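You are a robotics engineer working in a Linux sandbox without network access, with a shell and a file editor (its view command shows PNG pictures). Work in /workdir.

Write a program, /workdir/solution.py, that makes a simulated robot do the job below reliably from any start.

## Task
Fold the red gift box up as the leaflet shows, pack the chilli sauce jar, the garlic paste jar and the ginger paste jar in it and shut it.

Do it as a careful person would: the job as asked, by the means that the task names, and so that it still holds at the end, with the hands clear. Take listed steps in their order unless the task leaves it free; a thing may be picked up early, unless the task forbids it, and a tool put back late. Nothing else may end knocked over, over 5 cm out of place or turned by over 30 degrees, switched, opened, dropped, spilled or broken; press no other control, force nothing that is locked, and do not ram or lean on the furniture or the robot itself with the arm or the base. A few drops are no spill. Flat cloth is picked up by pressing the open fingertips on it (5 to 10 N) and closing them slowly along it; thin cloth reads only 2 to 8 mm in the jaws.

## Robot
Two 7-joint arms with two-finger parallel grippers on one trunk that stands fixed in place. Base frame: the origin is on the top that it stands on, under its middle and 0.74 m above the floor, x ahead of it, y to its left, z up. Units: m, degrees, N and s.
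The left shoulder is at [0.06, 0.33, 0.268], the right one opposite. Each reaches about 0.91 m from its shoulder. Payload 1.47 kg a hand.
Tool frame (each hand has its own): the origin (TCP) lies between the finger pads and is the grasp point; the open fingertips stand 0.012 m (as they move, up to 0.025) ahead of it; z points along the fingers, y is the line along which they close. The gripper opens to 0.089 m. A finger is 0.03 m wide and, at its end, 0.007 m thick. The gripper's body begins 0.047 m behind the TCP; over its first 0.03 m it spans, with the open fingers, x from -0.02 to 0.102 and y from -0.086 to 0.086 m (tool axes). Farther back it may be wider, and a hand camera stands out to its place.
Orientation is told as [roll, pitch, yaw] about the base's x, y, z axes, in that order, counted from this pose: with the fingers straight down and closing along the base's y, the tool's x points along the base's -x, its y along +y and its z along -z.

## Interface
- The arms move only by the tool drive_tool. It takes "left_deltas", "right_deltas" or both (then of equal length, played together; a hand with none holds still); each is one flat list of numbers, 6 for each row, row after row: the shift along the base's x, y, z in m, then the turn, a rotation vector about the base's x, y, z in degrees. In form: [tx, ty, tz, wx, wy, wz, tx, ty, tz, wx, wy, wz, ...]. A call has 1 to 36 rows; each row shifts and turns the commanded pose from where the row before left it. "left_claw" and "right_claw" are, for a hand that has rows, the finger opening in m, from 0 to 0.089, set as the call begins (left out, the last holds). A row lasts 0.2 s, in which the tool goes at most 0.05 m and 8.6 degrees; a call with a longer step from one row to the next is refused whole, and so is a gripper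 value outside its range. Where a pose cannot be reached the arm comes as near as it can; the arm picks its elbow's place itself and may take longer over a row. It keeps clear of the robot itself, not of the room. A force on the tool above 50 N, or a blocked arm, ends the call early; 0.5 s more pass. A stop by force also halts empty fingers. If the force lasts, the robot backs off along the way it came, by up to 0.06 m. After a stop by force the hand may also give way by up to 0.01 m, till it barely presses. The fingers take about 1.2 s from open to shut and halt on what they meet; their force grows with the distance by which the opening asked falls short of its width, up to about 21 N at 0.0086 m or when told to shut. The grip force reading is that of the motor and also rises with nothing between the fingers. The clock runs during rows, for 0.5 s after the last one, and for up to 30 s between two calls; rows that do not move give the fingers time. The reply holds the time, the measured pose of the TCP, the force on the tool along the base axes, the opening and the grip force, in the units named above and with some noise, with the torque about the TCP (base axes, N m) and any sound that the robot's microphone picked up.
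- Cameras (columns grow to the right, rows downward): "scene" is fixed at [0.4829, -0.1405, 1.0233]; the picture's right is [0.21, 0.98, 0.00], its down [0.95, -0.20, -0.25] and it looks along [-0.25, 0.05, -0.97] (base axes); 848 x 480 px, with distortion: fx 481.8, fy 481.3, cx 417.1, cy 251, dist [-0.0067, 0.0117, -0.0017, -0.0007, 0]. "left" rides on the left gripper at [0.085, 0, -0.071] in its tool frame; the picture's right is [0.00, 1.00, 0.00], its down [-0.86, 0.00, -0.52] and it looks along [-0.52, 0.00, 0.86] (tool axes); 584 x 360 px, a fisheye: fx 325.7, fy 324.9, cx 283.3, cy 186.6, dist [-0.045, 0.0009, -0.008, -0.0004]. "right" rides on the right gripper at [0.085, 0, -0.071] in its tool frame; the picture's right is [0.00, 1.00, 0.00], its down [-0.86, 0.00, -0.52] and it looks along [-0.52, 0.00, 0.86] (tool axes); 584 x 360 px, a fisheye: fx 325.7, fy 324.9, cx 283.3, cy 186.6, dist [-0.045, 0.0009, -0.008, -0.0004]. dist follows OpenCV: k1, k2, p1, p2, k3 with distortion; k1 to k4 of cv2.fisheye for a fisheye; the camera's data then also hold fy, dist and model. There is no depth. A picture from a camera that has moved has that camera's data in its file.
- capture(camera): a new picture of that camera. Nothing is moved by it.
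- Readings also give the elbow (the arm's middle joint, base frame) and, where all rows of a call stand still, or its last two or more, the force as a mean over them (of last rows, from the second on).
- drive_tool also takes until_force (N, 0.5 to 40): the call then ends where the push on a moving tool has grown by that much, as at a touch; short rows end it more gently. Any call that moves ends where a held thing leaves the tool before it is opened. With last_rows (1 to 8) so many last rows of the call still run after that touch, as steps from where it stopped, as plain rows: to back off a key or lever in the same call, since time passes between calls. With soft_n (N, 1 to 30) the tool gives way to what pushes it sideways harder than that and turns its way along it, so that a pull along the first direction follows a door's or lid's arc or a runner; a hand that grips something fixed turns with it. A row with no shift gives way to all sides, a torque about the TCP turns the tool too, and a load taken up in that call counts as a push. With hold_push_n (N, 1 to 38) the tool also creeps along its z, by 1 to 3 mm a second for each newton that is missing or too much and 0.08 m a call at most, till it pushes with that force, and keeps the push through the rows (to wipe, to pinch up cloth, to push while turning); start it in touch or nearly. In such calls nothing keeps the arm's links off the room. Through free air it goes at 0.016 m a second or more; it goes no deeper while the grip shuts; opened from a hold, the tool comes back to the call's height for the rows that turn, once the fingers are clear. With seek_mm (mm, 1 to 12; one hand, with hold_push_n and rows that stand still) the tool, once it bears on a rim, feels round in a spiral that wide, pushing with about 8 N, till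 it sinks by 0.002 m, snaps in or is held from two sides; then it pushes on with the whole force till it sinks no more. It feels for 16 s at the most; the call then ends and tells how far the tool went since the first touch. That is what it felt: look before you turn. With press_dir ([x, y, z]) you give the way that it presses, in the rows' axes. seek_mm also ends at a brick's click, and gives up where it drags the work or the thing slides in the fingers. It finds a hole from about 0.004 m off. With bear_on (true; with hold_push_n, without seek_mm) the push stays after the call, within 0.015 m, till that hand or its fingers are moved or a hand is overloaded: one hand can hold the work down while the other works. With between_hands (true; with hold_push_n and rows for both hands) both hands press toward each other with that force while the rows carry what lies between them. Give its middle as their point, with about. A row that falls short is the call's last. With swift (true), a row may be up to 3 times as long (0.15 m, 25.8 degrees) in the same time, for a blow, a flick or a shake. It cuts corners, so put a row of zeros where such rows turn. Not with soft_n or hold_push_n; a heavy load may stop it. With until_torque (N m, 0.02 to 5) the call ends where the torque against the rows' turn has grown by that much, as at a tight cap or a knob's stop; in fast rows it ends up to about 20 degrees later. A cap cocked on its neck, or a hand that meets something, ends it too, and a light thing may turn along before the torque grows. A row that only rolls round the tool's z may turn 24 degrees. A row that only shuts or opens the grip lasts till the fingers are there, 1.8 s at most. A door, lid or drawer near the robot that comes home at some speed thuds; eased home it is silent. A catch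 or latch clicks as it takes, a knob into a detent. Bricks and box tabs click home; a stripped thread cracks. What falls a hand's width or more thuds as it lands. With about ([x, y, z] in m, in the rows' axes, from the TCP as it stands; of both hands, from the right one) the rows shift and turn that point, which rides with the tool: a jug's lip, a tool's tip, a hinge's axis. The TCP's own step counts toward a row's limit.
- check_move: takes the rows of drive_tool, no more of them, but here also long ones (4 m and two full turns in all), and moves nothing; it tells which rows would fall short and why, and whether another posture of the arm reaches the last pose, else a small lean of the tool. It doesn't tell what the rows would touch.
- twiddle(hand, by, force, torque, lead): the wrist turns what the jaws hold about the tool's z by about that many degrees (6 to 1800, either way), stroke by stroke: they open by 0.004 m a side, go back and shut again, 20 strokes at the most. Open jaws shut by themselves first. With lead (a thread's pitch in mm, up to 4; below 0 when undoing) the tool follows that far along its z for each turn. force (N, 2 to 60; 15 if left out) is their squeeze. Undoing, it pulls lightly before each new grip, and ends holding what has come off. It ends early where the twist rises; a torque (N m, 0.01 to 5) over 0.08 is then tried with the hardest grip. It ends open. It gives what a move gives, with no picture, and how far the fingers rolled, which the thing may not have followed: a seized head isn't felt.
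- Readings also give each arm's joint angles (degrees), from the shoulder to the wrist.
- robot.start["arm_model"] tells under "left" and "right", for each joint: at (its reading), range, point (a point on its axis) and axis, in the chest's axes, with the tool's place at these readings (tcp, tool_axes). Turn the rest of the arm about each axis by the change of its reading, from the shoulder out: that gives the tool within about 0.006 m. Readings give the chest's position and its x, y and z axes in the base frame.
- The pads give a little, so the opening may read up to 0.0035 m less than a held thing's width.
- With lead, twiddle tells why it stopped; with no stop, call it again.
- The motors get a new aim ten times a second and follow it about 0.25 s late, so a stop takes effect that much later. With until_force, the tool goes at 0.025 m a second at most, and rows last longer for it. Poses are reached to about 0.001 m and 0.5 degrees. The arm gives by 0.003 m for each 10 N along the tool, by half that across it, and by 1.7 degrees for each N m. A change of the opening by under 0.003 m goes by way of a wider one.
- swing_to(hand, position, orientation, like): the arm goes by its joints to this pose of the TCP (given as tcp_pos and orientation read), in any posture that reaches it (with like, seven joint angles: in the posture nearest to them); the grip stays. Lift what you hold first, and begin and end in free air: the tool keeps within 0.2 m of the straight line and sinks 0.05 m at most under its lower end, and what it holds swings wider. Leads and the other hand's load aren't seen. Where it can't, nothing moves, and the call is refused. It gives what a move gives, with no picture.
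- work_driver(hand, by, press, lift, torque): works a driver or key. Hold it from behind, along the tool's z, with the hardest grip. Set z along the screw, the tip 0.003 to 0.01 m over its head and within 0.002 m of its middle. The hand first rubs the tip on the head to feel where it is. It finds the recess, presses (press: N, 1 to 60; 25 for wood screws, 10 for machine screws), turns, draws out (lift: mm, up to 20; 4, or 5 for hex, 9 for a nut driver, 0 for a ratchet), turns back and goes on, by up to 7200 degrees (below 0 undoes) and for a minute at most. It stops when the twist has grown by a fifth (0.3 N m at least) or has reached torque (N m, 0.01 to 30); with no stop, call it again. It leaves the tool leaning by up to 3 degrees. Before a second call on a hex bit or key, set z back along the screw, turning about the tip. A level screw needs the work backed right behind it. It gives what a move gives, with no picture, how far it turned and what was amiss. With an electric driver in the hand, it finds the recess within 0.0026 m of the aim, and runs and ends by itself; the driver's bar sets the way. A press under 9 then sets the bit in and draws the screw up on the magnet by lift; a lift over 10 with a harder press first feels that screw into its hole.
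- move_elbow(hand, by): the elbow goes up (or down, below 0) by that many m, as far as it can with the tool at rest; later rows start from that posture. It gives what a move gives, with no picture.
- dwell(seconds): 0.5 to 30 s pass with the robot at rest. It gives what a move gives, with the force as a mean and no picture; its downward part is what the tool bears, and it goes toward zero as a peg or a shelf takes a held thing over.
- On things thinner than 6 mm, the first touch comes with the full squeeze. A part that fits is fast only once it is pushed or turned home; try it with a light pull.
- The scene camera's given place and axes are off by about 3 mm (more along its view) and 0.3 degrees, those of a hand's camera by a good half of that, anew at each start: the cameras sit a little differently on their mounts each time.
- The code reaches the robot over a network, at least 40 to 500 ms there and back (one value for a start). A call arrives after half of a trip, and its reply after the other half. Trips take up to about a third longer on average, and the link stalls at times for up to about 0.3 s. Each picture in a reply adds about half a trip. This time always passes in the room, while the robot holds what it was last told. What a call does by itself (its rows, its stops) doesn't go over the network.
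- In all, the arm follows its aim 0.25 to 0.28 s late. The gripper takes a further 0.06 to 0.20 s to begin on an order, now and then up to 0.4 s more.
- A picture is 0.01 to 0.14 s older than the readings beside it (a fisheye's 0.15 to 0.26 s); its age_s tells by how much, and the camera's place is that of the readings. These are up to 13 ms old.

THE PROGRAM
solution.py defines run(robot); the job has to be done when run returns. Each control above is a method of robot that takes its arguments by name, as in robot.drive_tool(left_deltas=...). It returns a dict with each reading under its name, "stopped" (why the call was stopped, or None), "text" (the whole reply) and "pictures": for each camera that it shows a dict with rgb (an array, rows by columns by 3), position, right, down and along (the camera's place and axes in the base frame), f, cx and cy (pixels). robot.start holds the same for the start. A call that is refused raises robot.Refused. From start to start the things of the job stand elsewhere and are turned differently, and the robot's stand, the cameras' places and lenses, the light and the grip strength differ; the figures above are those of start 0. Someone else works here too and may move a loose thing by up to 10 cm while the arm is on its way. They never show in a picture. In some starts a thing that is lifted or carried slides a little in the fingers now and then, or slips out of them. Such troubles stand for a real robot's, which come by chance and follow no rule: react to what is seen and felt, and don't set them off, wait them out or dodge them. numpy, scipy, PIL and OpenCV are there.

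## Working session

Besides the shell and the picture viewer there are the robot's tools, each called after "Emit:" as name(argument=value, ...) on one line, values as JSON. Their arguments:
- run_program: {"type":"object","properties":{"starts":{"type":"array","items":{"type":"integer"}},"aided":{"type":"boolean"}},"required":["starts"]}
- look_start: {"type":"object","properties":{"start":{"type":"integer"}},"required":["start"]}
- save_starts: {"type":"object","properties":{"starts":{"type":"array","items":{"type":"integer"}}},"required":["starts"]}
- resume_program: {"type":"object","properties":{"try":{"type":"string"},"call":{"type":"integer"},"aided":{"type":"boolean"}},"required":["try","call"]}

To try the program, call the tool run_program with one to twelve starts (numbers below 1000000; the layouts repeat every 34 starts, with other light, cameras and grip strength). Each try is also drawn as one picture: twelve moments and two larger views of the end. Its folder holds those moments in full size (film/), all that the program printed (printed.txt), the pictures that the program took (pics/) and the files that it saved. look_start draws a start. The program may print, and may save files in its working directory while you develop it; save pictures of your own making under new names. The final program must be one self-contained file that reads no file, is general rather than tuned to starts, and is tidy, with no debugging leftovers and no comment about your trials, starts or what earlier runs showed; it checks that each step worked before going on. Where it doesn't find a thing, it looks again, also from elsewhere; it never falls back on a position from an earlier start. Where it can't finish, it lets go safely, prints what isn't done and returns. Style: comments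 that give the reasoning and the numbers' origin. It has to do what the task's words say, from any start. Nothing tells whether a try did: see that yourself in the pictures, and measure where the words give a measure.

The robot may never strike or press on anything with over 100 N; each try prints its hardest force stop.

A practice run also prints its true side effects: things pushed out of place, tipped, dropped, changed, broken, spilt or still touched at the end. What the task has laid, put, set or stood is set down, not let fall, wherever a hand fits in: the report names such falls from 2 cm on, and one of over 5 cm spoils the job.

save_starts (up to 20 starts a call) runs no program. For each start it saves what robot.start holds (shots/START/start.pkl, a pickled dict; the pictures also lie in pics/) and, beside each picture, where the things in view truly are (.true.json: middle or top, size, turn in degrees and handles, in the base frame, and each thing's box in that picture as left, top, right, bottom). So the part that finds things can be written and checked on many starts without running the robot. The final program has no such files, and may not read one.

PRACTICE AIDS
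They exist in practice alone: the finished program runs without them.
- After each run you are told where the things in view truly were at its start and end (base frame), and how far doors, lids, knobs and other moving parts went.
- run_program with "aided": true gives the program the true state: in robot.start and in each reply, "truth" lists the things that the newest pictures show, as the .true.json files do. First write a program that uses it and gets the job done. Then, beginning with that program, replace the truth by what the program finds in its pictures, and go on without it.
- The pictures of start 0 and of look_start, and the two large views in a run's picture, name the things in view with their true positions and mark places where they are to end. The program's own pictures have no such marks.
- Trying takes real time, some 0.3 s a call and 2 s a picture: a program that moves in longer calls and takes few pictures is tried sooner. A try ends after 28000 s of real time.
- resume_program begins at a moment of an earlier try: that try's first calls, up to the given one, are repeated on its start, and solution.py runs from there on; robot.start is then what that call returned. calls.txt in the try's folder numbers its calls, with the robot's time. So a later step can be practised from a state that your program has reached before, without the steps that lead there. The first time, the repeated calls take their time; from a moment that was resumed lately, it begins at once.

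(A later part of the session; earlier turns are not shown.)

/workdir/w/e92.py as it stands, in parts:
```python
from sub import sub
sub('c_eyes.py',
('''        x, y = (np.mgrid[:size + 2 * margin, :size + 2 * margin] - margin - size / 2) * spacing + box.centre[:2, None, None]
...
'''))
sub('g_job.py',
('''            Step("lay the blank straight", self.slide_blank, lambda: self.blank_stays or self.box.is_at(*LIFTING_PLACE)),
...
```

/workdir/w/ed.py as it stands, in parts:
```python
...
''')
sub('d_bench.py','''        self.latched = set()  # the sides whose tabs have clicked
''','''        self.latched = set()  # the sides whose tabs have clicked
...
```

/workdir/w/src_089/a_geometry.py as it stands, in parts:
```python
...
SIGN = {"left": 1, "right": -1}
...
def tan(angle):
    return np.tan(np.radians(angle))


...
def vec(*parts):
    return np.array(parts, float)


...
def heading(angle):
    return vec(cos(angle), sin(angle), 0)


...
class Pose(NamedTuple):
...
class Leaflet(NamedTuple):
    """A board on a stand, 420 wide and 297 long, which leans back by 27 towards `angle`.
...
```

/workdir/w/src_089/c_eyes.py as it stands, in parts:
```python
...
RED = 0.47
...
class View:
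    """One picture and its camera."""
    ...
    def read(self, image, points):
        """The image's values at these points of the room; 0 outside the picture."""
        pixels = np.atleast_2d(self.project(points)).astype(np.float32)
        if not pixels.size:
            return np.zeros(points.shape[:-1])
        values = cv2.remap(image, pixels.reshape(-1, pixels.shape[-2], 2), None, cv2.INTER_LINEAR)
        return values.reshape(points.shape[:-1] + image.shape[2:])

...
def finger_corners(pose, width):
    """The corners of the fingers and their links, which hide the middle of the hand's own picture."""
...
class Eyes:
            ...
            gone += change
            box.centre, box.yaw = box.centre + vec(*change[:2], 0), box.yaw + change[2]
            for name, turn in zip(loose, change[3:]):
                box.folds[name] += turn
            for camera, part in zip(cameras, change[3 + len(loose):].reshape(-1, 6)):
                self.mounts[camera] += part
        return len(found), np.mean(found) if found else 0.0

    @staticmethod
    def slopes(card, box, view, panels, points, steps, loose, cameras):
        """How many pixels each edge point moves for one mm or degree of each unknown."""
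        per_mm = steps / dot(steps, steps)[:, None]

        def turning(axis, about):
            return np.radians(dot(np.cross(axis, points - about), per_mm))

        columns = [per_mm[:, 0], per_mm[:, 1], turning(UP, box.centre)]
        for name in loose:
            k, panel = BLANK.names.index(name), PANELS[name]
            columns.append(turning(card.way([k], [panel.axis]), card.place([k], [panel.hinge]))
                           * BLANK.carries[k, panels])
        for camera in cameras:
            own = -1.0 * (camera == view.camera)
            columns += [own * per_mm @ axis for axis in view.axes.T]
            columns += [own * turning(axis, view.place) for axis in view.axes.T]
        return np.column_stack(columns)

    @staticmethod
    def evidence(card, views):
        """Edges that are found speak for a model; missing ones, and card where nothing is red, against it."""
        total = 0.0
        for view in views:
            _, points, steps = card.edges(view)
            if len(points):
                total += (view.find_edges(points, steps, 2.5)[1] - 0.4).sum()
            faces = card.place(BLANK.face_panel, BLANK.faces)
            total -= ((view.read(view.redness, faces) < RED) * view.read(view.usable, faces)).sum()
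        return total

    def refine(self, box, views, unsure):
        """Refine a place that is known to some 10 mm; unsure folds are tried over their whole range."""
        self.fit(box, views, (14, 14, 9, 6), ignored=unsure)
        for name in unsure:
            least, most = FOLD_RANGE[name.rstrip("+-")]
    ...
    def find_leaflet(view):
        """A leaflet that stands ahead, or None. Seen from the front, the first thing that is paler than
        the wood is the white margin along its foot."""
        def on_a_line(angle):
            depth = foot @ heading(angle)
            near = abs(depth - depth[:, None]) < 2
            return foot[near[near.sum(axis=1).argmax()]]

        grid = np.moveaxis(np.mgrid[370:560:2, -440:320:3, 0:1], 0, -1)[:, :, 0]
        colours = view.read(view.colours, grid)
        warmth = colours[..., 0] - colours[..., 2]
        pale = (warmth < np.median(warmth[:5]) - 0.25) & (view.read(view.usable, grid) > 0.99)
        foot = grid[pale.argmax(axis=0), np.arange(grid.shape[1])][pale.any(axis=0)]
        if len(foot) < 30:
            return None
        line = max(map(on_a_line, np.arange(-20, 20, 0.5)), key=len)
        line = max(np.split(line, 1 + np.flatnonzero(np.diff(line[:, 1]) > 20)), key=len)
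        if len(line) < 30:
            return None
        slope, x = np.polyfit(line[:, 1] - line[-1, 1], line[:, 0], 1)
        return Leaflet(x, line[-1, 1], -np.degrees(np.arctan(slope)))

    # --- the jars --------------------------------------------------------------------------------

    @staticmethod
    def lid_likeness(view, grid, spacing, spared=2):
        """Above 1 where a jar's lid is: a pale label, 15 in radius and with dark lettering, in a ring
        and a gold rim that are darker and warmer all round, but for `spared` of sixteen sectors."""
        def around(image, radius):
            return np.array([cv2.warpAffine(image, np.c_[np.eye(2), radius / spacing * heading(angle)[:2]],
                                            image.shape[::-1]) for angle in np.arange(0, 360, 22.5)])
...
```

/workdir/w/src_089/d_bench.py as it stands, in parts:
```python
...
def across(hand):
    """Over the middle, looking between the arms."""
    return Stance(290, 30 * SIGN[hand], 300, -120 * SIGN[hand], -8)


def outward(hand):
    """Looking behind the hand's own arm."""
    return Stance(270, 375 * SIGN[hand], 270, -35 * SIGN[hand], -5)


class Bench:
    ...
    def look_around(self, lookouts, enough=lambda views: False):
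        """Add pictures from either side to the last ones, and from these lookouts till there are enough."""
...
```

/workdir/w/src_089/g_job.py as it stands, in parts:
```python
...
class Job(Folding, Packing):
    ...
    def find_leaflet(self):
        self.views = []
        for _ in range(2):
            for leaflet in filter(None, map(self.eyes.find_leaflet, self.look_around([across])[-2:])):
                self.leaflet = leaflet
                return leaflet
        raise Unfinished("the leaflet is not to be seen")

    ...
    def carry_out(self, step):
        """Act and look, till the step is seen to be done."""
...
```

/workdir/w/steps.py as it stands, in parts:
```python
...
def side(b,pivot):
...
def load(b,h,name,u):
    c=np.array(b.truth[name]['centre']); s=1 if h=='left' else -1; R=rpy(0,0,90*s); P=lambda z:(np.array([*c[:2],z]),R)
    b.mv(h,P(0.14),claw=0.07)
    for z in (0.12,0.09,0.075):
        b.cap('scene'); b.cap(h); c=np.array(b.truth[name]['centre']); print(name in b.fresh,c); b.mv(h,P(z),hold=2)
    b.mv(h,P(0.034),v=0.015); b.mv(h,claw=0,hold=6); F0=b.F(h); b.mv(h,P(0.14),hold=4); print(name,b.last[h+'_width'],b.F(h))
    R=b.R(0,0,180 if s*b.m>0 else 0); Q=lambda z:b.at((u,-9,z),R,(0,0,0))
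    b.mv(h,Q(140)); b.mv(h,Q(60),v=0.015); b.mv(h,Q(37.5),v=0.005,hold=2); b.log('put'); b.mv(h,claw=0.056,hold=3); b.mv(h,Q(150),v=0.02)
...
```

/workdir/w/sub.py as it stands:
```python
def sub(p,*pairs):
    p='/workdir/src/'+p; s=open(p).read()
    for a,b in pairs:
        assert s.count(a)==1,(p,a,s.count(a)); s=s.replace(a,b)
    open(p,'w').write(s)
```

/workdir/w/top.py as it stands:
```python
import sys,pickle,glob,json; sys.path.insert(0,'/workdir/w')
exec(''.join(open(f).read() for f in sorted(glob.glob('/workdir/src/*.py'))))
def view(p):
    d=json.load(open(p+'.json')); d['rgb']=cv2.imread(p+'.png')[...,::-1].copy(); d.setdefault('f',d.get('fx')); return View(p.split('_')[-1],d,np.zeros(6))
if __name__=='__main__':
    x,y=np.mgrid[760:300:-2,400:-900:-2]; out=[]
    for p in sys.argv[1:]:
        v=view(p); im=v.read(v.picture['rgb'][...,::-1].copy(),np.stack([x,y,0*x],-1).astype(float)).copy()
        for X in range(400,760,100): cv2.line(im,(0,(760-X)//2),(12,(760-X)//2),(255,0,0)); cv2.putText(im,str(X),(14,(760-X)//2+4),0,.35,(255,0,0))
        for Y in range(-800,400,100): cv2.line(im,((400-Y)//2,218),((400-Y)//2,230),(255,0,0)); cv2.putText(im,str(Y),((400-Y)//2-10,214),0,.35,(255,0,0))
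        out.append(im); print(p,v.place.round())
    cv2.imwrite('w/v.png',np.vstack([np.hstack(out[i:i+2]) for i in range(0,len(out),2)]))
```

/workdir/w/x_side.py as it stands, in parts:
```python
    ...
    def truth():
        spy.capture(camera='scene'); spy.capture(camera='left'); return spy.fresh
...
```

```bash
cd /workdir && A=runs/089_start205/pics; B=runs/089_start171/pics; python3 w/top.py $A/030_left $A/035_right $B/725_left $B/728_right $B/030_left $B/035_right runs/089_start137/pics/030_left runs/089_start137/pics/035_right && cp w/v.png w/v1.png && python3 -c "
import cv2,numpy as np
fs=['$A/030_left','$A/035_right','$A/027_scene','$B/725_left','$B/728_right','$B/723_scene']
ims=[cv2.resize(cv2.imread(f+'.png'),(584,360)) for f in fs]
cv2.imwrite('w/v2.png',np.vstack([np.hstack(ims[:3]),np.hstack(ims[3:])]))"
```

```text
runs/089_start205/pics/030_left [253. -35. 380.]
runs/089_start205/pics/035_right [252.  34. 380.]
runs/089_start171/pics/725_left [252. -34. 381.]
runs/089_start171/pics/728_right [253.  38. 378.]Traceback (most recent call last):
  File "/workdir/w/top.py", line 8, in <module>
    v=view(p); im=v.read(v.picture['rgb'][...,::-1].copy(),np.stack([x,y,0*x],-1).astype(float)).copy()
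  File "/workdir/w/top.py", line 4, in view
    d=json.load(open(p+'.json')); d['rgb']=cv2.imread(p+'.png')[...,::-1].copy(); d.setdefault('f',d.get('fx')); return View(p.split('_')[-1],d,np.zeros(6))
                ~~~~^^^^^^^^^^^
FileNotFoundError: [Errno 2] No such file or directory: 'runs/089_start171/pics/030_left.json'
```

View /workdir/w/v1.png

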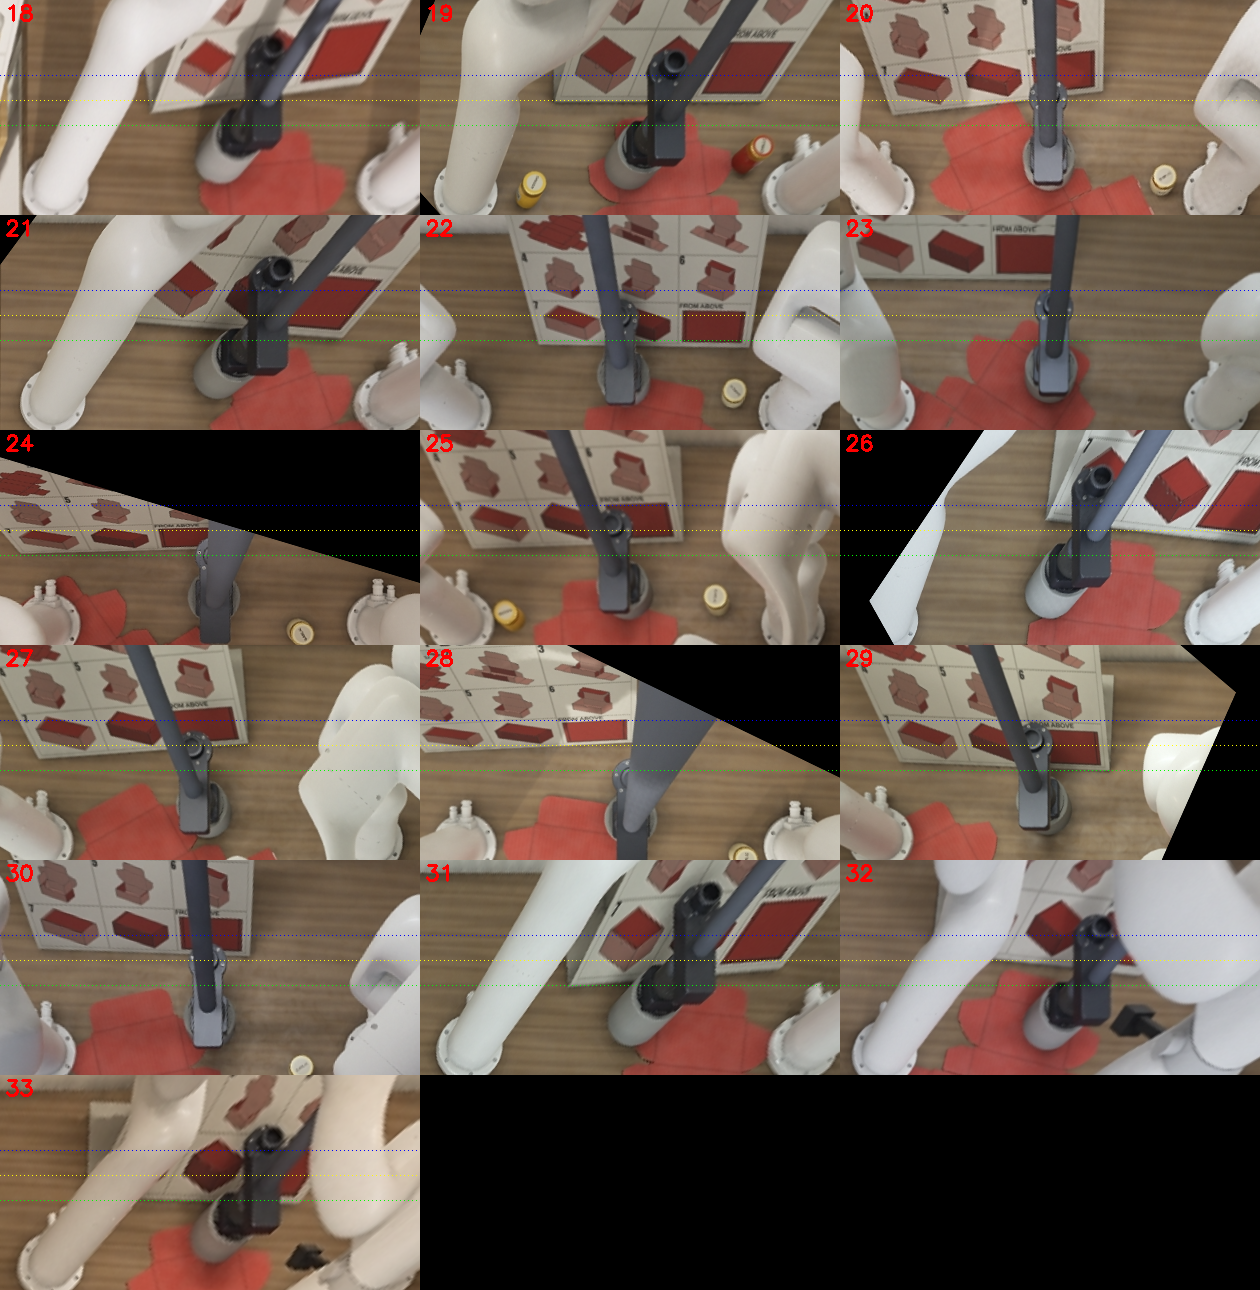

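View /workdir/w/v2.png

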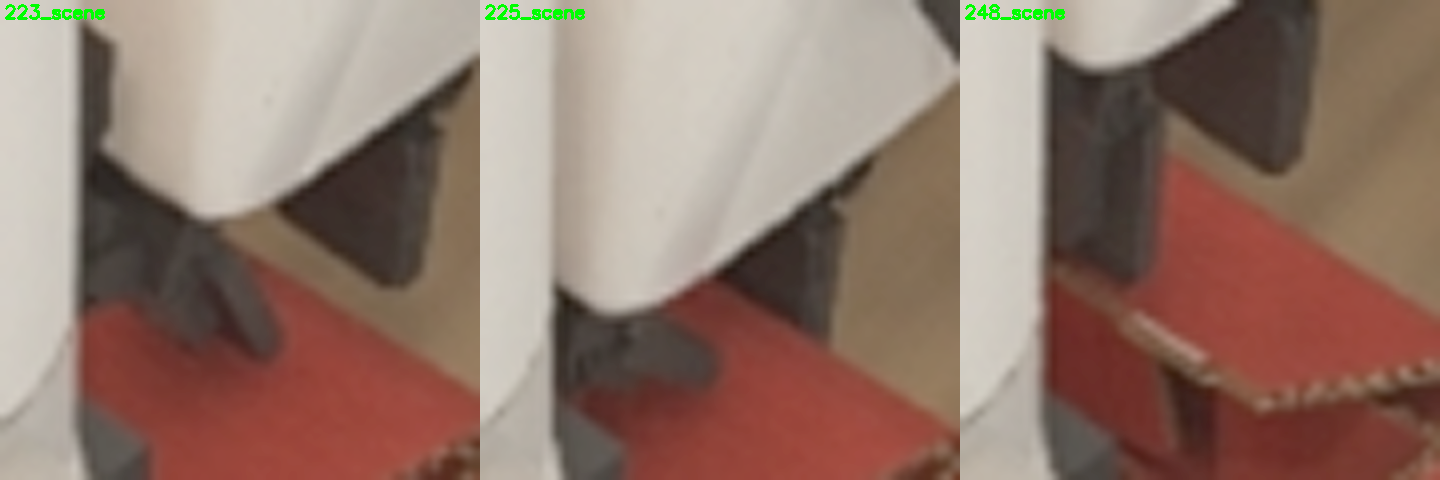

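```bash
cd /workdir && A=runs/089_start205/pics; B=runs/089_start171/pics; C=runs/089_start137/pics; ls $B | grep png | head -24 | tr '\n' ' '; echo; ls $C | grep png | head -24 | tr '\n' ' '; echo; python3 w/top.py $A/030_left $A/035_right $B/725_left $B/728_right $A/025_left $A/026_right $B/721_left $B/722_right && cp w/v.png w/v1.png && python3 -c "
import cv2,numpy as np
fs=['$A/030_left','$A/035_right','$A/027_scene','$B/725_left','$B/728_right','$B/723_scene']
ims=[cv2.resize(cv2.imread(f+'.png'),(520,320)) for f in fs]
cv2.imwrite('w/v2.png',np.vstack([np.hstack(ims[:3]),np.hstack(ims[3:])]))"
```

```text
000_left.png 000_right.png 000_scene.png 006_left.png 007_right.png 008_scene.png 010_left.png 011_right.png 012_scene.png 015_left.png 020_right.png 027_left.png 028_right.png 029_scene.png 032_left.png 037_right.png 044_left.png 045_right.png 046_scene.png 049_left.png 054_right.png 073_left.png 074_right.png 075_scene.png 
000_left.png 000_right.png 000_scene.png 006_left.png 007_right.png 008_scene.png 010_left.png 011_right.png 012_scene.png 015_left.png 020_right.png 027_left.png 028_right.png 029_scene.png 032_left.png 037_right.png 044_left.png 045_right.png 046_scene.png 049_left.png 054_right.png 073_left.png 074_right.png 075_scene.png 
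runs/089_start205/pics/030_left [253. -35. 380.]
runs/089_start205/pics/035_right [252.  34. 380.]
runs/089_start171/pics/725_left [252. -34. 381.]
runs/089_start171/pics/728_right [253.  38. 378.]
runs/089_start205/pics/025_left [484. 332. 300.]
runs/089_start205/pics/026_right [ 483. -332.  301.]
runs/089_start171/pics/721_left [482. 333. 302.]
runs/089_start171/pics/722_right [ 481. -329.  300.]
```

View /workdir/w/v1.png

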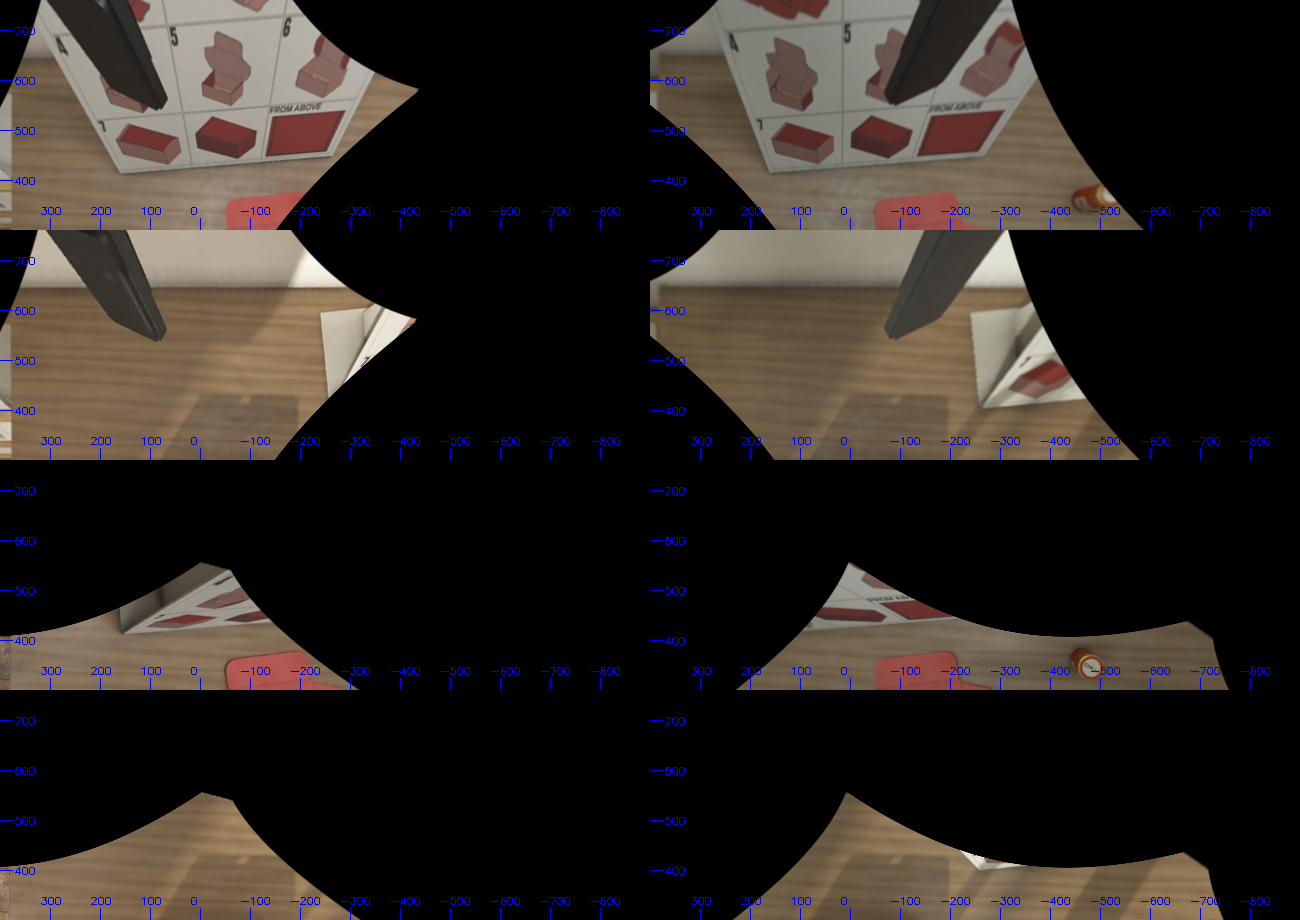

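View /workdir/w/v2.png

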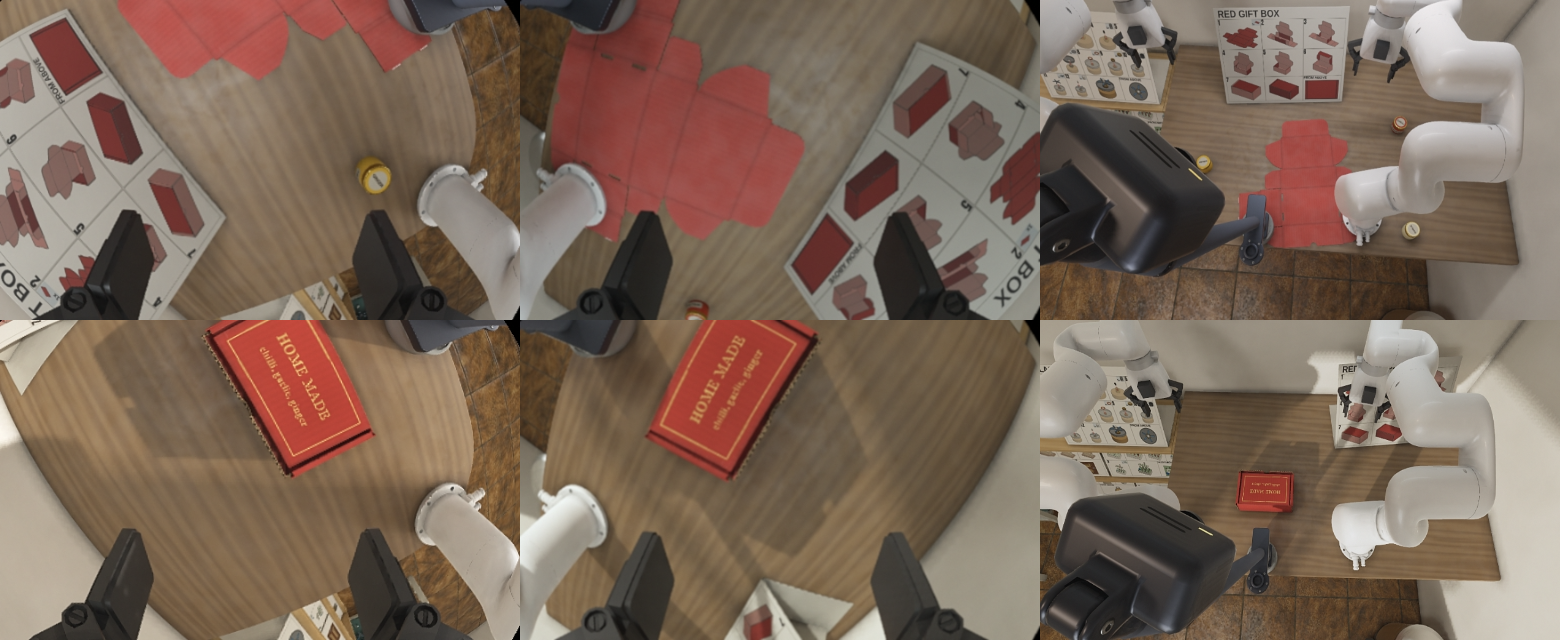

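```bash
cd /workdir && cat > w/t2.py <<'E'
import sys; sys.path.insert(0,'/workdir/w')
from top import *
def across_pics():
    out=[]
    for r in sorted(glob.glob('/workdir/runs/*')):
        s=int(r.split('start')[-1]) if 'start' in r else -1
        if s%34!=1 or int(r.split('/')[-1][:3])<85: continue
        for j in sorted(glob.glob(r+'/pics/*.json')):
            if 'true' in j or 'scene' in j: continue
            d=json.load(open(j))
            if abs(d['position'][2]-0.38)<0.006 and abs(d['position'][0]-0.253)<0.006: out.append(j[:-5])
    return out
def hview(p):
    v=view(p); cam=v.camera
    R=np.column_stack([v.picture[k] for k in ('right','down','along')])
    T=np.column_stack([[0,1,0],[-0.857,0,-0.515],[-0.515,0,0.857]])
    ax=R@T.T; pl=1000*np.array(v.picture['position'])-ax@vec(85,0,-71)
    return View(cam,v.picture,np.zeros(6),finger_corners(Pose(pl,ax),89))
if __name__=='__main__':
    for p in across_pics():
        v=hview(p); grid=np.moveaxis(np.mgrid[370:560:2,-440:320:3,0:1],0,-1)[:,:,0]
        c=v.read(v.colours,grid); w=c[...,0]-c[...,2]; u=v.read(v.usable,grid)>.99
        L=Eyes.find_leaflet(v)
        print(p[14:], 'wood %.2f'%np.median(w[:5]), 'usable wood %.2f'%np.median(w[:5][u[:5]]), 'p1 %.2f'%np.percentile(w[u],1), L and np.round(L,1))
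E
python3 w/t2.py
```

```text
087_start35/pics/014_left wood 0.54 usable wood 0.55 p1 0.09 [411.7 160.    5. ]
087_start35/pics/019_right wood 0.50 usable wood 0.50 p1 0.03 [411.  160.    4.9]
087_start35/pics/030_left wood 0.54 usable wood 0.55 p1 0.09 [412.  160.    4.9]
087_start35/pics/035_right wood 0.49 usable wood 0.50 p1 0.03 [410.9 160.    4.9]
087_start35/pics/048_left wood 0.54 usable wood 0.55 p1 0.09 [412. 160.   5.]
087_start35/pics/053_right wood 0.49 usable wood 0.50 p1 0.03 [410.8 160.    4.9]
087_start35/pics/080_left wood 0.53 usable wood 0.54 p1 0.10 None
087_start35/pics/084_right wood 0.49 usable wood 0.50 p1 0.04 [ 402.2 -272.     5.3]
087_start35/pics/785_left wood 0.50 usable wood 0.53 p1 0.10 None
087_start35/pics/788_right wood 0.48 usable wood 0.49 p1 0.04 [ 402.4 -272.     5.3]
087_start35/pics/810_left wood 0.52 usable wood 0.53 p1 -0.00 [401.1 163.    7. ]
087_start35/pics/813_right wood 0.49 usable wood 0.49 p1 0.03 [400.  163.    6.9]
089_start137/pics/015_left wood 0.44 usable wood 0.48 p1 0.15 [416.2 160.    4.9]
089_start137/pics/020_right wood 0.35 usable wood 0.36 p1 0.03 [413.7 163.    4.9]
089_start137/pics/032_left wood 0.44 usable wood 0.48 p1 0.15 [416.7 160.    4.9]
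089_start137/pics/037_right wood 0.35 usable wood 0.36 p1 0.03 [413.7 163.    5. ]
089_start137/pics/049_left wood 0.44 usable wood 0.48 p1 0.15 [416.5 160.    4.9]
089_start137/pics/054_right wood 0.35 usable wood 0.36 p1 0.03 [413.6 163.    5. ]
089_start137/pics/081_left wood 0.44 usable wood 0.48 p1 0.17 None
089_start137/pics/085_right wood 0.34 usable wood 0.36 p1 0.04 [ 414.8 -278.     4.6]
089_start137/pics/697_left wood 0.43 usable wood 0.47 p1 0.17 None
089_start137/pics/700_right wood 0.34 usable wood 0.35 p1 0.04 [ 415.  -275.     4.4]
089_start137/pics/723_left wood 0.43 usable wood 0.47 p1 0.14 [409.6 169.    6.5]
089_start137/pics/726_right wood 0.35 usable wood 0.36 p1 0.02 [406.7 169.    6.6]
089_start171/pics/015_left wood 0.45 usable wood 0.47 p1 0.08 [415.2 160.    4.7]
089_start171/pics/020_right wood 0.43 usable wood 0.44 p1 0.08 [415.5 160.    4.5]
089_start171/pics/032_left wood 0.45 usable wood 0.47 p1 0.08 [415.1 160.    4.6]
089_start171/pics/037_right wood 0.43 usable wood 0.44 p1 0.08 [415.2 160.    4.6]
089_start171/pics/049_left wood 0.45 usable wood 0.47 p1 0.08 [415.3 160.    4.7]
089_start171/pics/054_right wood 0.43 usable wood 0.44 p1 0.08 [415.3 160.    4.6]
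089_start171/pics/081_left wood 0.45 usable wood 0.47 p1 0.09 None
089_start171/pics/085_right wood 0.43 usable wood 0.44 p1 0.09 [ 408.4 -281.     3.9]
089_start171/pics/109_left wood 0.45 usable wood 0.46 p1 0.09 None
089_start171/pics/113_right wood 0.43 usable wood 0.44 p1 0.08 [ 406.9 -266.     5.4]
089_start171/pics/725_left wood 0.40 usable wood 0.44 p1 0.09 None
089_start171/pics/728_right wood 0.40 usable wood 0.42 p1 0.08 [ 408.4 -275.     5.4]
089_start171/pics/737_left wood 0.40 usable wood 0.44 p1 0.09 None
089_start171/pics/740_right wood 0.40 usable wood 0.42 p1 0.08 None
089_start205/pics/014_left wood 0.27 usable wood 0.33 p1 0.08 None
089_start205/pics/019_right wood 0.28 usable wood 0.30 p1 0.05 None
089_start205/pics/030_left wood 0.27 usable wood 0.33 p1 0.08 None
089_start205/pics/035_right wood 0.28 usable wood 0.30 p1 0.05 None
089_start205/pics/046_left wood 0.27 usable wood 0.33 p1 0.08 None
089_start205/pics/051_right wood 0.29 usable wood 0.30 p1 0.05 None
```

```bash
cd /workdir && cat > w/e93.py <<'E'
from sub import sub
sub('c_eyes.py',
('''        """A leaflet that stands ahead, or None. Seen from the front, the first thing that is paler than
        the wood is the white margin along its foot."""
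''','''        """A leaflet that stands ahead, or None. Its foot is the longest straight line at which wood turns
        into white paper: warmth falls by 0.2 to 0.45 there, and by less than 0.08 across the wood's grain."""
'''),
('''        grid = np.moveaxis(np.mgrid[370:560:2, -440:320:3, 0:1], 0, -1)[:, :, 0]
        colours = view.read(view.colours, grid)
        warmth = colours[..., 0] - colours[..., 2]
        pale = (warmth < np.median(warmth[:5]) - 0.25) & (view.read(view.usable, grid) > 0.99)
        foot = grid[pale.argmax(axis=0), np.arange(grid.shape[1])][pale.any(axis=0)]
''','''        grid = np.moveaxis(np.mgrid[360:560:2, -720:320:3, 0:1], 0, -1)[:, :, 0]
        colours = cv2.blur(view.read(view.colours, grid), (3, 1))
        warmth, usable = colours[..., 0] - colours[..., 2], cv2.blur(view.read(view.usable, grid), (3, 1)) > 0.99
        not_red = colours[..., 0] - colours[..., 1] < RED
        fall = (warmth[:-6] - warmth[6:]) * (not_red & usable)[:-6] * usable[6:]
        fall = cv2.blur(fall, (1, 5))
        foot = grid[3:-3][(fall > 0.09) & (fall == cv2.dilate(fall, np.ones((15, 1))))]
'''),
('''        line = max(map(on_a_line, np.arange(-20, 20, 0.5)), key=len)
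        line = max(np.split(line, 1 + np.flatnonzero(np.diff(line[:, 1]) > 20)), key=len)
''','''        line = max(map(on_a_line, np.arange(-20, 20, 0.5)), key=len)
        line = line[line[:, 1].argsort()]
        line = max(np.split(line, 1 + np.flatnonzero(np.diff(line[:, 1]) > 20)), key=len)
'''))
E
cd w && python3 e93.py && cd .. && cat > w/t3.py <<'E'
import sys; sys.path.insert(0,'/workdir/w')
from t2 import *
import time
ims=[]
for p in across_pics():
    if len(sys.argv)>1 and not any(a in p for a in sys.argv[1:]): continue
    v=hview(p); t=time.time(); L=Eyes.find_leaflet(v)
    grid = np.moveaxis(np.mgrid[360:560:2, -720:320:3, 0:1], 0, -1)[:, :, 0]
    colours = cv2.blur(v.read(v.colours, grid), (3, 1))
    warmth, usable = colours[..., 0] - colours[..., 2], cv2.blur(v.read(v.usable, grid), (3, 1)) > 0.99
    not_red = colours[..., 0] - colours[..., 1] < RED
    fall = cv2.blur((warmth[:-6] - warmth[6:]) * (not_red & usable)[:-6] * usable[6:],(1,5))
    m=(fall > 0.09) & (fall == cv2.dilate(fall, np.ones((15, 1))))
    im=v.read(v.picture['rgb'][...,::-1].copy(),grid)[3:-3].copy(); im[m]=(0,255,0); ims.append(cv2.resize(im[::-1,::-1],None,fx=1.5,fy=1.5))
    on=''
    if L:
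        ys=grid[0,:,1]; xs=L.x-np.tan(np.radians(L.angle))*(ys-L.y); i=np.clip(np.round((xs-366)/2).astype(int),0,len(fall)-1); sel=(ys<L.y)&(ys>L.y-400)&usable[i,np.arange(len(ys))]
        f=fall[i,np.arange(len(ys))][sel]; front=np.array([fall[:max(1,k-8),j].max() for j,k in enumerate(i)])[sel]
        on='n %d fall p10 %.2f med %.2f grain p95 %.2f'%(sel.sum(),np.percentile(f,10),np.median(f),np.percentile(front,95))
    print(p[14:], L and np.round(L,1), on, '%.2fs'%(time.time()-t))
ims=ims[-24:]
while len(ims)%3: ims.append(ims[0]*0)
cv2.imwrite('/workdir/w/v.png',np.vstack([np.hstack(ims[i:i+3]) for i in range(0,len(ims),3)]))
E
python3 w/t3.py
```

```text
087_start35/pics/014_left [410.7 159.    4.9] n 133 fall p10 0.40 med 0.43 grain p95 0.05 0.02s
087_start35/pics/019_right [410.  162.    4.7] n 133 fall p10 0.38 med 0.42 grain p95 0.06 0.01s
087_start35/pics/030_left [410.9 159.    4.9] n 133 fall p10 0.40 med 0.43 grain p95 0.05 0.01s
087_start35/pics/035_right [409.9 162.    4.7] n 133 fall p10 0.38 med 0.41 grain p95 0.06 0.02s
087_start35/pics/048_left [410.9 159.    4.9] n 133 fall p10 0.40 med 0.43 grain p95 0.04 0.01s
087_start35/pics/053_right [409.9 162.    4.7] n 133 fall p10 0.39 med 0.42 grain p95 0.06 0.02s
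087_start35/pics/080_left None  0.01s
087_start35/pics/084_right [ 400.9 -267.     5. ] n 69 fall p10 0.27 med 0.38 grain p95 0.08 0.01s
087_start35/pics/785_left None  0.01s
087_start35/pics/788_right [ 400.5 -267.     5. ] n 72 fall p10 0.28 med 0.37 grain p95 0.03 0.01s
087_start35/pics/810_left [400.5 162.    6.8] n 133 fall p10 0.35 med 0.45 grain p95 0.04 0.02s
087_start35/pics/813_right [398.9 165.    6.7] n 133 fall p10 0.31 med 0.40 grain p95 0.04 0.02s
089_start137/pics/015_left [413.6 159.    4.8] n 133 fall p10 0.23 med 0.26 grain p95 0.06 0.01s
089_start137/pics/020_right [412.2 162.    4.7] n 133 fall p10 0.22 med 0.26 grain p95 0.09 0.02s
089_start137/pics/032_left [414.  159.    4.8] n 133 fall p10 0.23 med 0.25 grain p95 0.06 0.01s
089_start137/pics/037_right [412.  165.    4.7] n 133 fall p10 0.22 med 0.26 grain p95 0.09 0.02s
089_start137/pics/049_left [414.  159.    4.8] n 133 fall p10 0.23 med 0.25 grain p95 0.06 0.01s
089_start137/pics/054_right [412.  162.    4.7] n 133 fall p10 0.22 med 0.26 grain p95 0.09 0.02s
089_start137/pics/081_left None  0.01s
089_start137/pics/085_right [ 411.  -270.     4.4] n 71 fall p10 0.27 med 0.30 grain p95 0.10 0.01s
089_start137/pics/697_left None  0.01s
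089_start137/pics/700_right [ 411.  -270.     4.4] n 67 fall p10 0.27 med 0.30 grain p95 0.04 0.01s
089_start137/pics/723_left [406.5 168.    6.5] n 133 fall p10 0.22 med 0.25 grain p95 0.04 0.02s
089_start137/pics/726_right [404.7 171.    6.4] n 133 fall p10 0.20 med 0.25 grain p95 0.05 0.02s
089_start171/pics/015_left [412.7 162.    4.8] n 133 fall p10 0.20 med 0.33 grain p95 0.06 0.02s
089_start171/pics/020_right [413.  162.    4.5] n 133 fall p10 0.16 med 0.31 grain p95 0.08 0.02s
089_start171/pics/032_left [412.7 162.    4.6] n 133 fall p10 0.20 med 0.33 grain p95 0.06 0.01s
089_start171/pics/037_right [412.8 162.    4.5] n 133 fall p10 0.16 med 0.31 grain p95 0.08 0.02s
089_start171/pics/049_left [413.1 159.    4.8] n 133 fall p10 0.20 med 0.34 grain p95 0.07 0.01s
089_start171/pics/054_right [412.9 162.    4.5] n 133 fall p10 0.16 med 0.31 grain p95 0.08 0.02s
089_start171/pics/081_left None  0.01s
089_start171/pics/085_right [ 404.5 -270.     3.8] n 68 fall p10 0.23 med 0.29 grain p95 0.10 0.01s
089_start171/pics/109_left None  0.01s
089_start171/pics/113_right [ 402.9 -261.     5.4] n 72 fall p10 0.23 med 0.29 grain p95 0.10 0.01s
089_start171/pics/725_left None  0.01s
089_start171/pics/728_right [ 403.  -264.     5.4] n 69 fall p10 0.23 med 0.29 grain p95 0.04 0.01s
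089_start171/pics/737_left None  0.01s
089_start171/pics/740_right [ 402.8 -261.     5.4] n 71 fall p10 0.22 med 0.29 grain p95 0.04 0.01s
089_start205/pics/014_left [412.8 159.    4.7] n 133 fall p10 0.13 med 0.15 grain p95 0.07 0.02s
089_start205/pics/019_right [414.6 162.    4.4] n 133 fall p10 0.10 med 0.15 grain p95 0.11 0.02s
089_start205/pics/030_left [412.7 159.    4.7] n 133 fall p10 0.13 med 0.14 grain p95 0.08 0.02s
089_start205/pics/035_right [414.5 162.    4.3] n 133 fall p10 0.10 med 0.15 grain p95 0.12 0.02s
089_start205/pics/046_left [413.1 159.    4.7] n 133 fall p10 0.13 med 0.14 grain p95 0.08 0.01s
089_start205/pics/051_right [414.6 162.    4.3] n 133 fall p10 0.10 med 0.15 grain p95 0.11 0.02s
```

View /workdir/w/v.png

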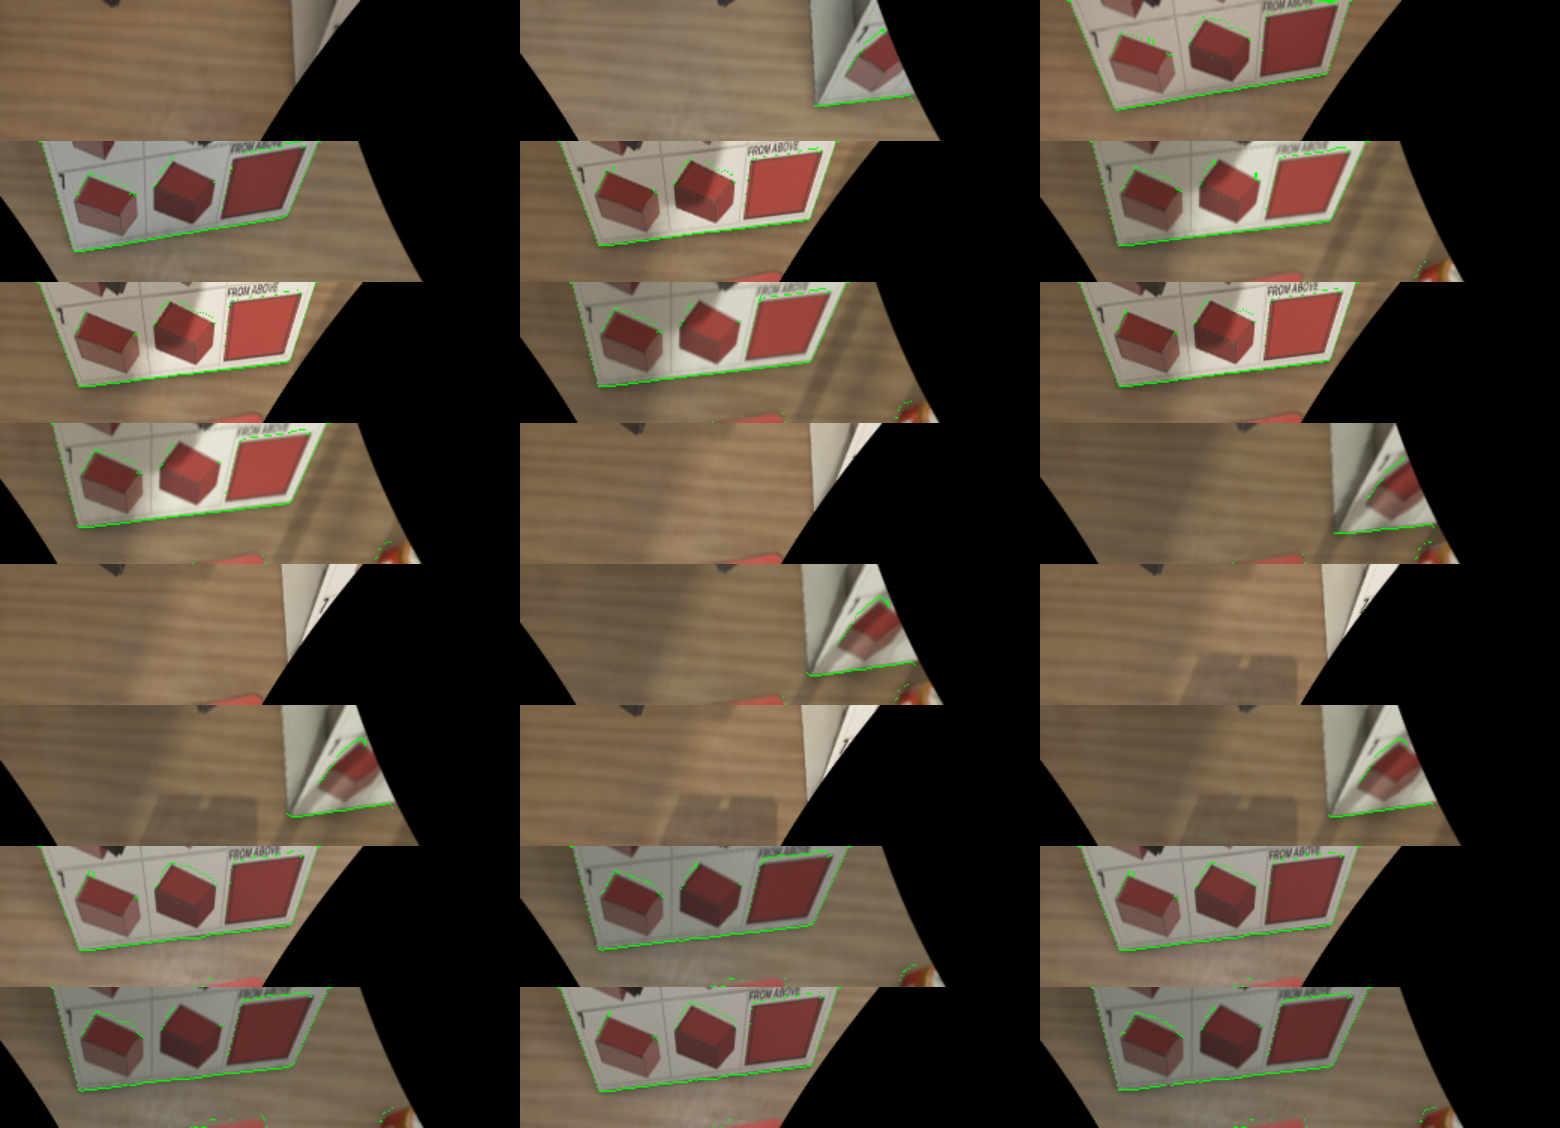

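```bash
cd /workdir && cat > w/e94.py <<'E'
from sub import sub
import re
s=open('/workdir/src/c_eyes.py').read()
a=s.index('    @staticmethod\n    def find_leaflet'); b=s.index('    # --- the jars')
s=s[:a]+'''    @staticmethod
    def find_leaflet(view):
        """A leaflet that stands ahead, or None. Its foot is the longest straight line at which wood
        turns into white paper: both less warm and brighter, unlike the edge of a shadow."""
        def on_a_line(angle):
            depth = foot @ heading(angle)
            near = abs(depth - depth[:, None]) < 2
            return foot[near[near.sum(axis=1).argmax()]]

        grid = np.moveaxis(np.mgrid[360:560:2, -720:320:3, 0:1], 0, -1)[:, :, 0]
        red, green, blue = np.moveaxis(view.read(view.colours, grid), -1, 0)
        usable = view.read(view.usable, grid) > 0.99
        counts = (usable & (red - green < RED))[:-6] & usable[6:]
        cooler, brighter = (cv2.blur((image[6:] - image[:-6]) * counts, (3, 5)) for image in (blue - red, blue))
        # The two add up to 0.45 or more at the foot, and to 0.2 at most in the wood's grain.
        step = (cooler + brighter) * (cooler > 0.05)
        foot = grid[3:-3][(step > 0.25) & (step == cv2.dilate(step, np.ones((15, 1))))]
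        if len(foot) < 30:
            return None
        line = max(map(on_a_line, np.arange(-20, 20, 0.5)), key=len)
        line = line[line[:, 1].argsort()]
        line = max(np.split(line, 1 + np.flatnonzero(np.diff(line[:, 1]) > 20)), key=len)
        if len(line) < 30:
            return None
        slope, x = np.polyfit(line[:, 1] - line[-1, 1], line[:, 0], 1)
        return Leaflet(x, line[-1, 1], -np.degrees(np.arctan(slope)))

'''+s[b:]
open('/workdir/src/c_eyes.py','w').write(s)
sub('d_bench.py',('''def outward(hand):''','''def ahead(hand):
    """Looking at the table's front on the hand's own side."""
    return across(hand)._replace(y=190 * SIGN[hand])


def outward(hand):'''))
sub('g_job.py',('''        for _ in range(2):
            for leaflet in filter(None, map(self.eyes.find_leaflet, self.look_around([across])[-2:])):
''','''        for lookout in (across, ahead):
            for leaflet in filter(None, map(self.eyes.find_leaflet, self.look_around([lookout])[-2:])):
'''))
E
cd w && python3 e94.py && cd .. && cat > w/t3.py <<'E'
import sys; sys.path.insert(0,'/workdir/w')
from t2 import *
ims=[]
def pics():
    out=[]
    for r in sorted(glob.glob('/workdir/runs/*')):
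        s=int(r.split('start')[-1]) if 'start' in r else -1
        if s%34!=1 or int(r.split('/')[-1][:3])<85: continue
        for j in sorted(glob.glob(r+'/pics/*.json')):
            if 'true' in j or 'scene' in j: continue
            d=json.load(open(j))
            if abs(d['position'][2]-0.38)<0.008 and abs(d['position'][0]-0.253)<0.008: out.append(j[:-5])
    return out
for p in pics():
    if len(sys.argv)>1 and not any(a in p for a in sys.argv[1:]): continue
    v=hview(p); L=Eyes.find_leaflet(v); view_=v
    grid = np.moveaxis(np.mgrid[360:560:2, -720:320:3, 0:1], 0, -1)[:, :, 0]
    red, green, blue = np.moveaxis(v.read(v.colours, grid), -1, 0)
    usable = v.read(v.usable, grid) > 0.99
    counts = (usable & (red - green < RED))[:-6] & usable[6:]
    cooler, brighter = (cv2.blur((image[6:] - image[:-6]) * counts, (3, 5)) for image in (blue - red, blue))
    fall = (cooler + brighter) * (cooler > 0.05)
    m=(fall > 0.25) & (fall == cv2.dilate(fall, np.ones((15, 1))))
    im=v.read(v.picture['rgb'][...,::-1].copy(),grid)[3:-3].copy(); im[m]=(0,255,0); ims.append(cv2.resize(im[::-1,::-1],None,fx=1.3,fy=1.3))
    on=''
    if L:
        ys=grid[0,:,1]; xs=L.x-np.tan(np.radians(L.angle))*(ys-L.y); i=np.clip(np.round((xs-366)/2).astype(int),0,len(fall)-1); sel=(ys<L.y)&(ys>L.y-400)&usable[i,np.arange(len(ys))]
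        f=fall[i,np.arange(len(ys))][sel]; c=cooler[i,np.arange(len(ys))][sel]; front=np.array([fall[:max(1,k-8),j].max() for j,k in enumerate(i)])[sel]
        on='n %d step p10 %.2f cool p10 %.2f grain p80 %.2f'%(sel.sum(),np.percentile(f,10),np.percentile(c,10),np.percentile(front,80))
    print(p[14:].replace('/pics',''), L and np.round(L,1), on)
ims=ims[-24:]
while len(ims)%3: ims.append(ims[0]*0)
cv2.imwrite('/workdir/w/v.png',np.vstack([np.hstack(ims[i:i+3]) for i in range(0,len(ims),3)]))
E
python3 w/t3.py | awk 'NR%2==0 || /205/'; cat > w/hook_leaf.py <<'E'

def HOOK(job,spy):
    t=spy.truth.get('gift box leaflet')
    print('home',np.round(job.leaflet_home,1),'walls',job.left_wall,'jars',np.round(job.jars).astype(int).tolist())
    steps=job.steps(); job.carry_out(steps[0]); print('aside',np.round(job.leaflet,1),round(spy.t))
    job.views=[]; v=job.look_around([ahead])[-2:]; print('ahead',[l and np.round(l,1).tolist() for l in map(job.eyes.find_leaflet,v)])
    job.carry_out(steps[-1]); print('back',np.round(job.leaflet,1),round(spy.t))
    import sys; sys.stdout.flush(); global LAST; LAST=-1; raise SystemExit
E
./build.py hook=w/hook_leaf.py
```

```text
087_start35/019_right [410.6 159.    4.7] n 133 step p10 1.18 cool p10 0.37 grain p80 -0.00
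087_start35/035_right [410.6 159.    4.7] n 133 step p10 1.20 cool p10 0.37 grain p80 -0.00
087_start35/053_right [410.5 159.    4.7] n 133 step p10 1.18 cool p10 0.37 grain p80 -0.00
087_start35/084_right [ 401.2 -267.     5. ] n 70 step p10 0.93 cool p10 0.27 grain p80 0.00
087_start35/788_right [ 400.6 -267.     5.1] n 73 step p10 0.97 cool p10 0.28 grain p80 -0.00
087_start35/813_right [399.6 165.    6.7] n 133 step p10 1.22 cool p10 0.31 grain p80 -0.00
089_start137/020_right [413.4 162.    4.5] n 133 step p10 0.72 cool p10 0.22 grain p80 0.06
089_start137/037_right [413.4 162.    4.6] n 133 step p10 0.72 cool p10 0.22 grain p80 0.06
089_start137/054_right [413.3 162.    4.6] n 133 step p10 0.73 cool p10 0.22 grain p80 0.07
089_start137/085_right [ 412.  -273.     4.4] n 71 step p10 0.76 cool p10 0.27 grain p80 0.00
089_start137/700_right [ 411.9 -273.     4.4] n 66 step p10 0.71 cool p10 0.27 grain p80 0.00
089_start137/726_right [405.8 171.    6.2] n 133 step p10 0.63 cool p10 0.20 grain p80 -0.00
089_start171/020_right [414.3 162.    4.4] n 133 step p10 0.76 cool p10 0.15 grain p80 -0.00
089_start171/037_right [414.2 162.    4.4] n 133 step p10 0.76 cool p10 0.16 grain p80 -0.00
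089_start171/054_right [414.4 159.    4.4] n 133 step p10 0.76 cool p10 0.15 grain p80 -0.00
089_start171/085_right [ 405.5 -276.     3.8] n 67 step p10 0.76 cool p10 0.23 grain p80 -0.00
089_start171/113_right [ 403.5 -261.     5.4] n 73 step p10 0.77 cool p10 0.23 grain p80 0.00
089_start171/728_right [ 403.9 -264.     5.3] n 70 step p10 0.79 cool p10 0.23 grain p80 0.00
089_start171/740_right [ 403.7 -261.     5.2] n 72 step p10 0.80 cool p10 0.22 grain p80 -0.00
089_start205/014_left [414.8 159.    4.6] n 133 step p10 0.46 cool p10 0.11 grain p80 0.00
089_start205/019_right [416.6 162.    4.1] n 133 step p10 0.36 cool p10 0.10 grain p80 0.08
089_start205/030_left [414.6 159.    4.6] n 133 step p10 0.45 cool p10 0.12 grain p80 0.01
089_start205/035_right [416.7 159.    4.1] n 133 step p10 0.36 cool p10 0.10 grain p80 0.08
089_start205/046_left [415.  159.    4.6] n 133 step p10 0.45 cool p10 0.12 grain p80 0.04
089_start205/051_right [416.6 159.    4.1] n 133 step p10 0.36 cool p10 0.10 grain p80 0.08
```

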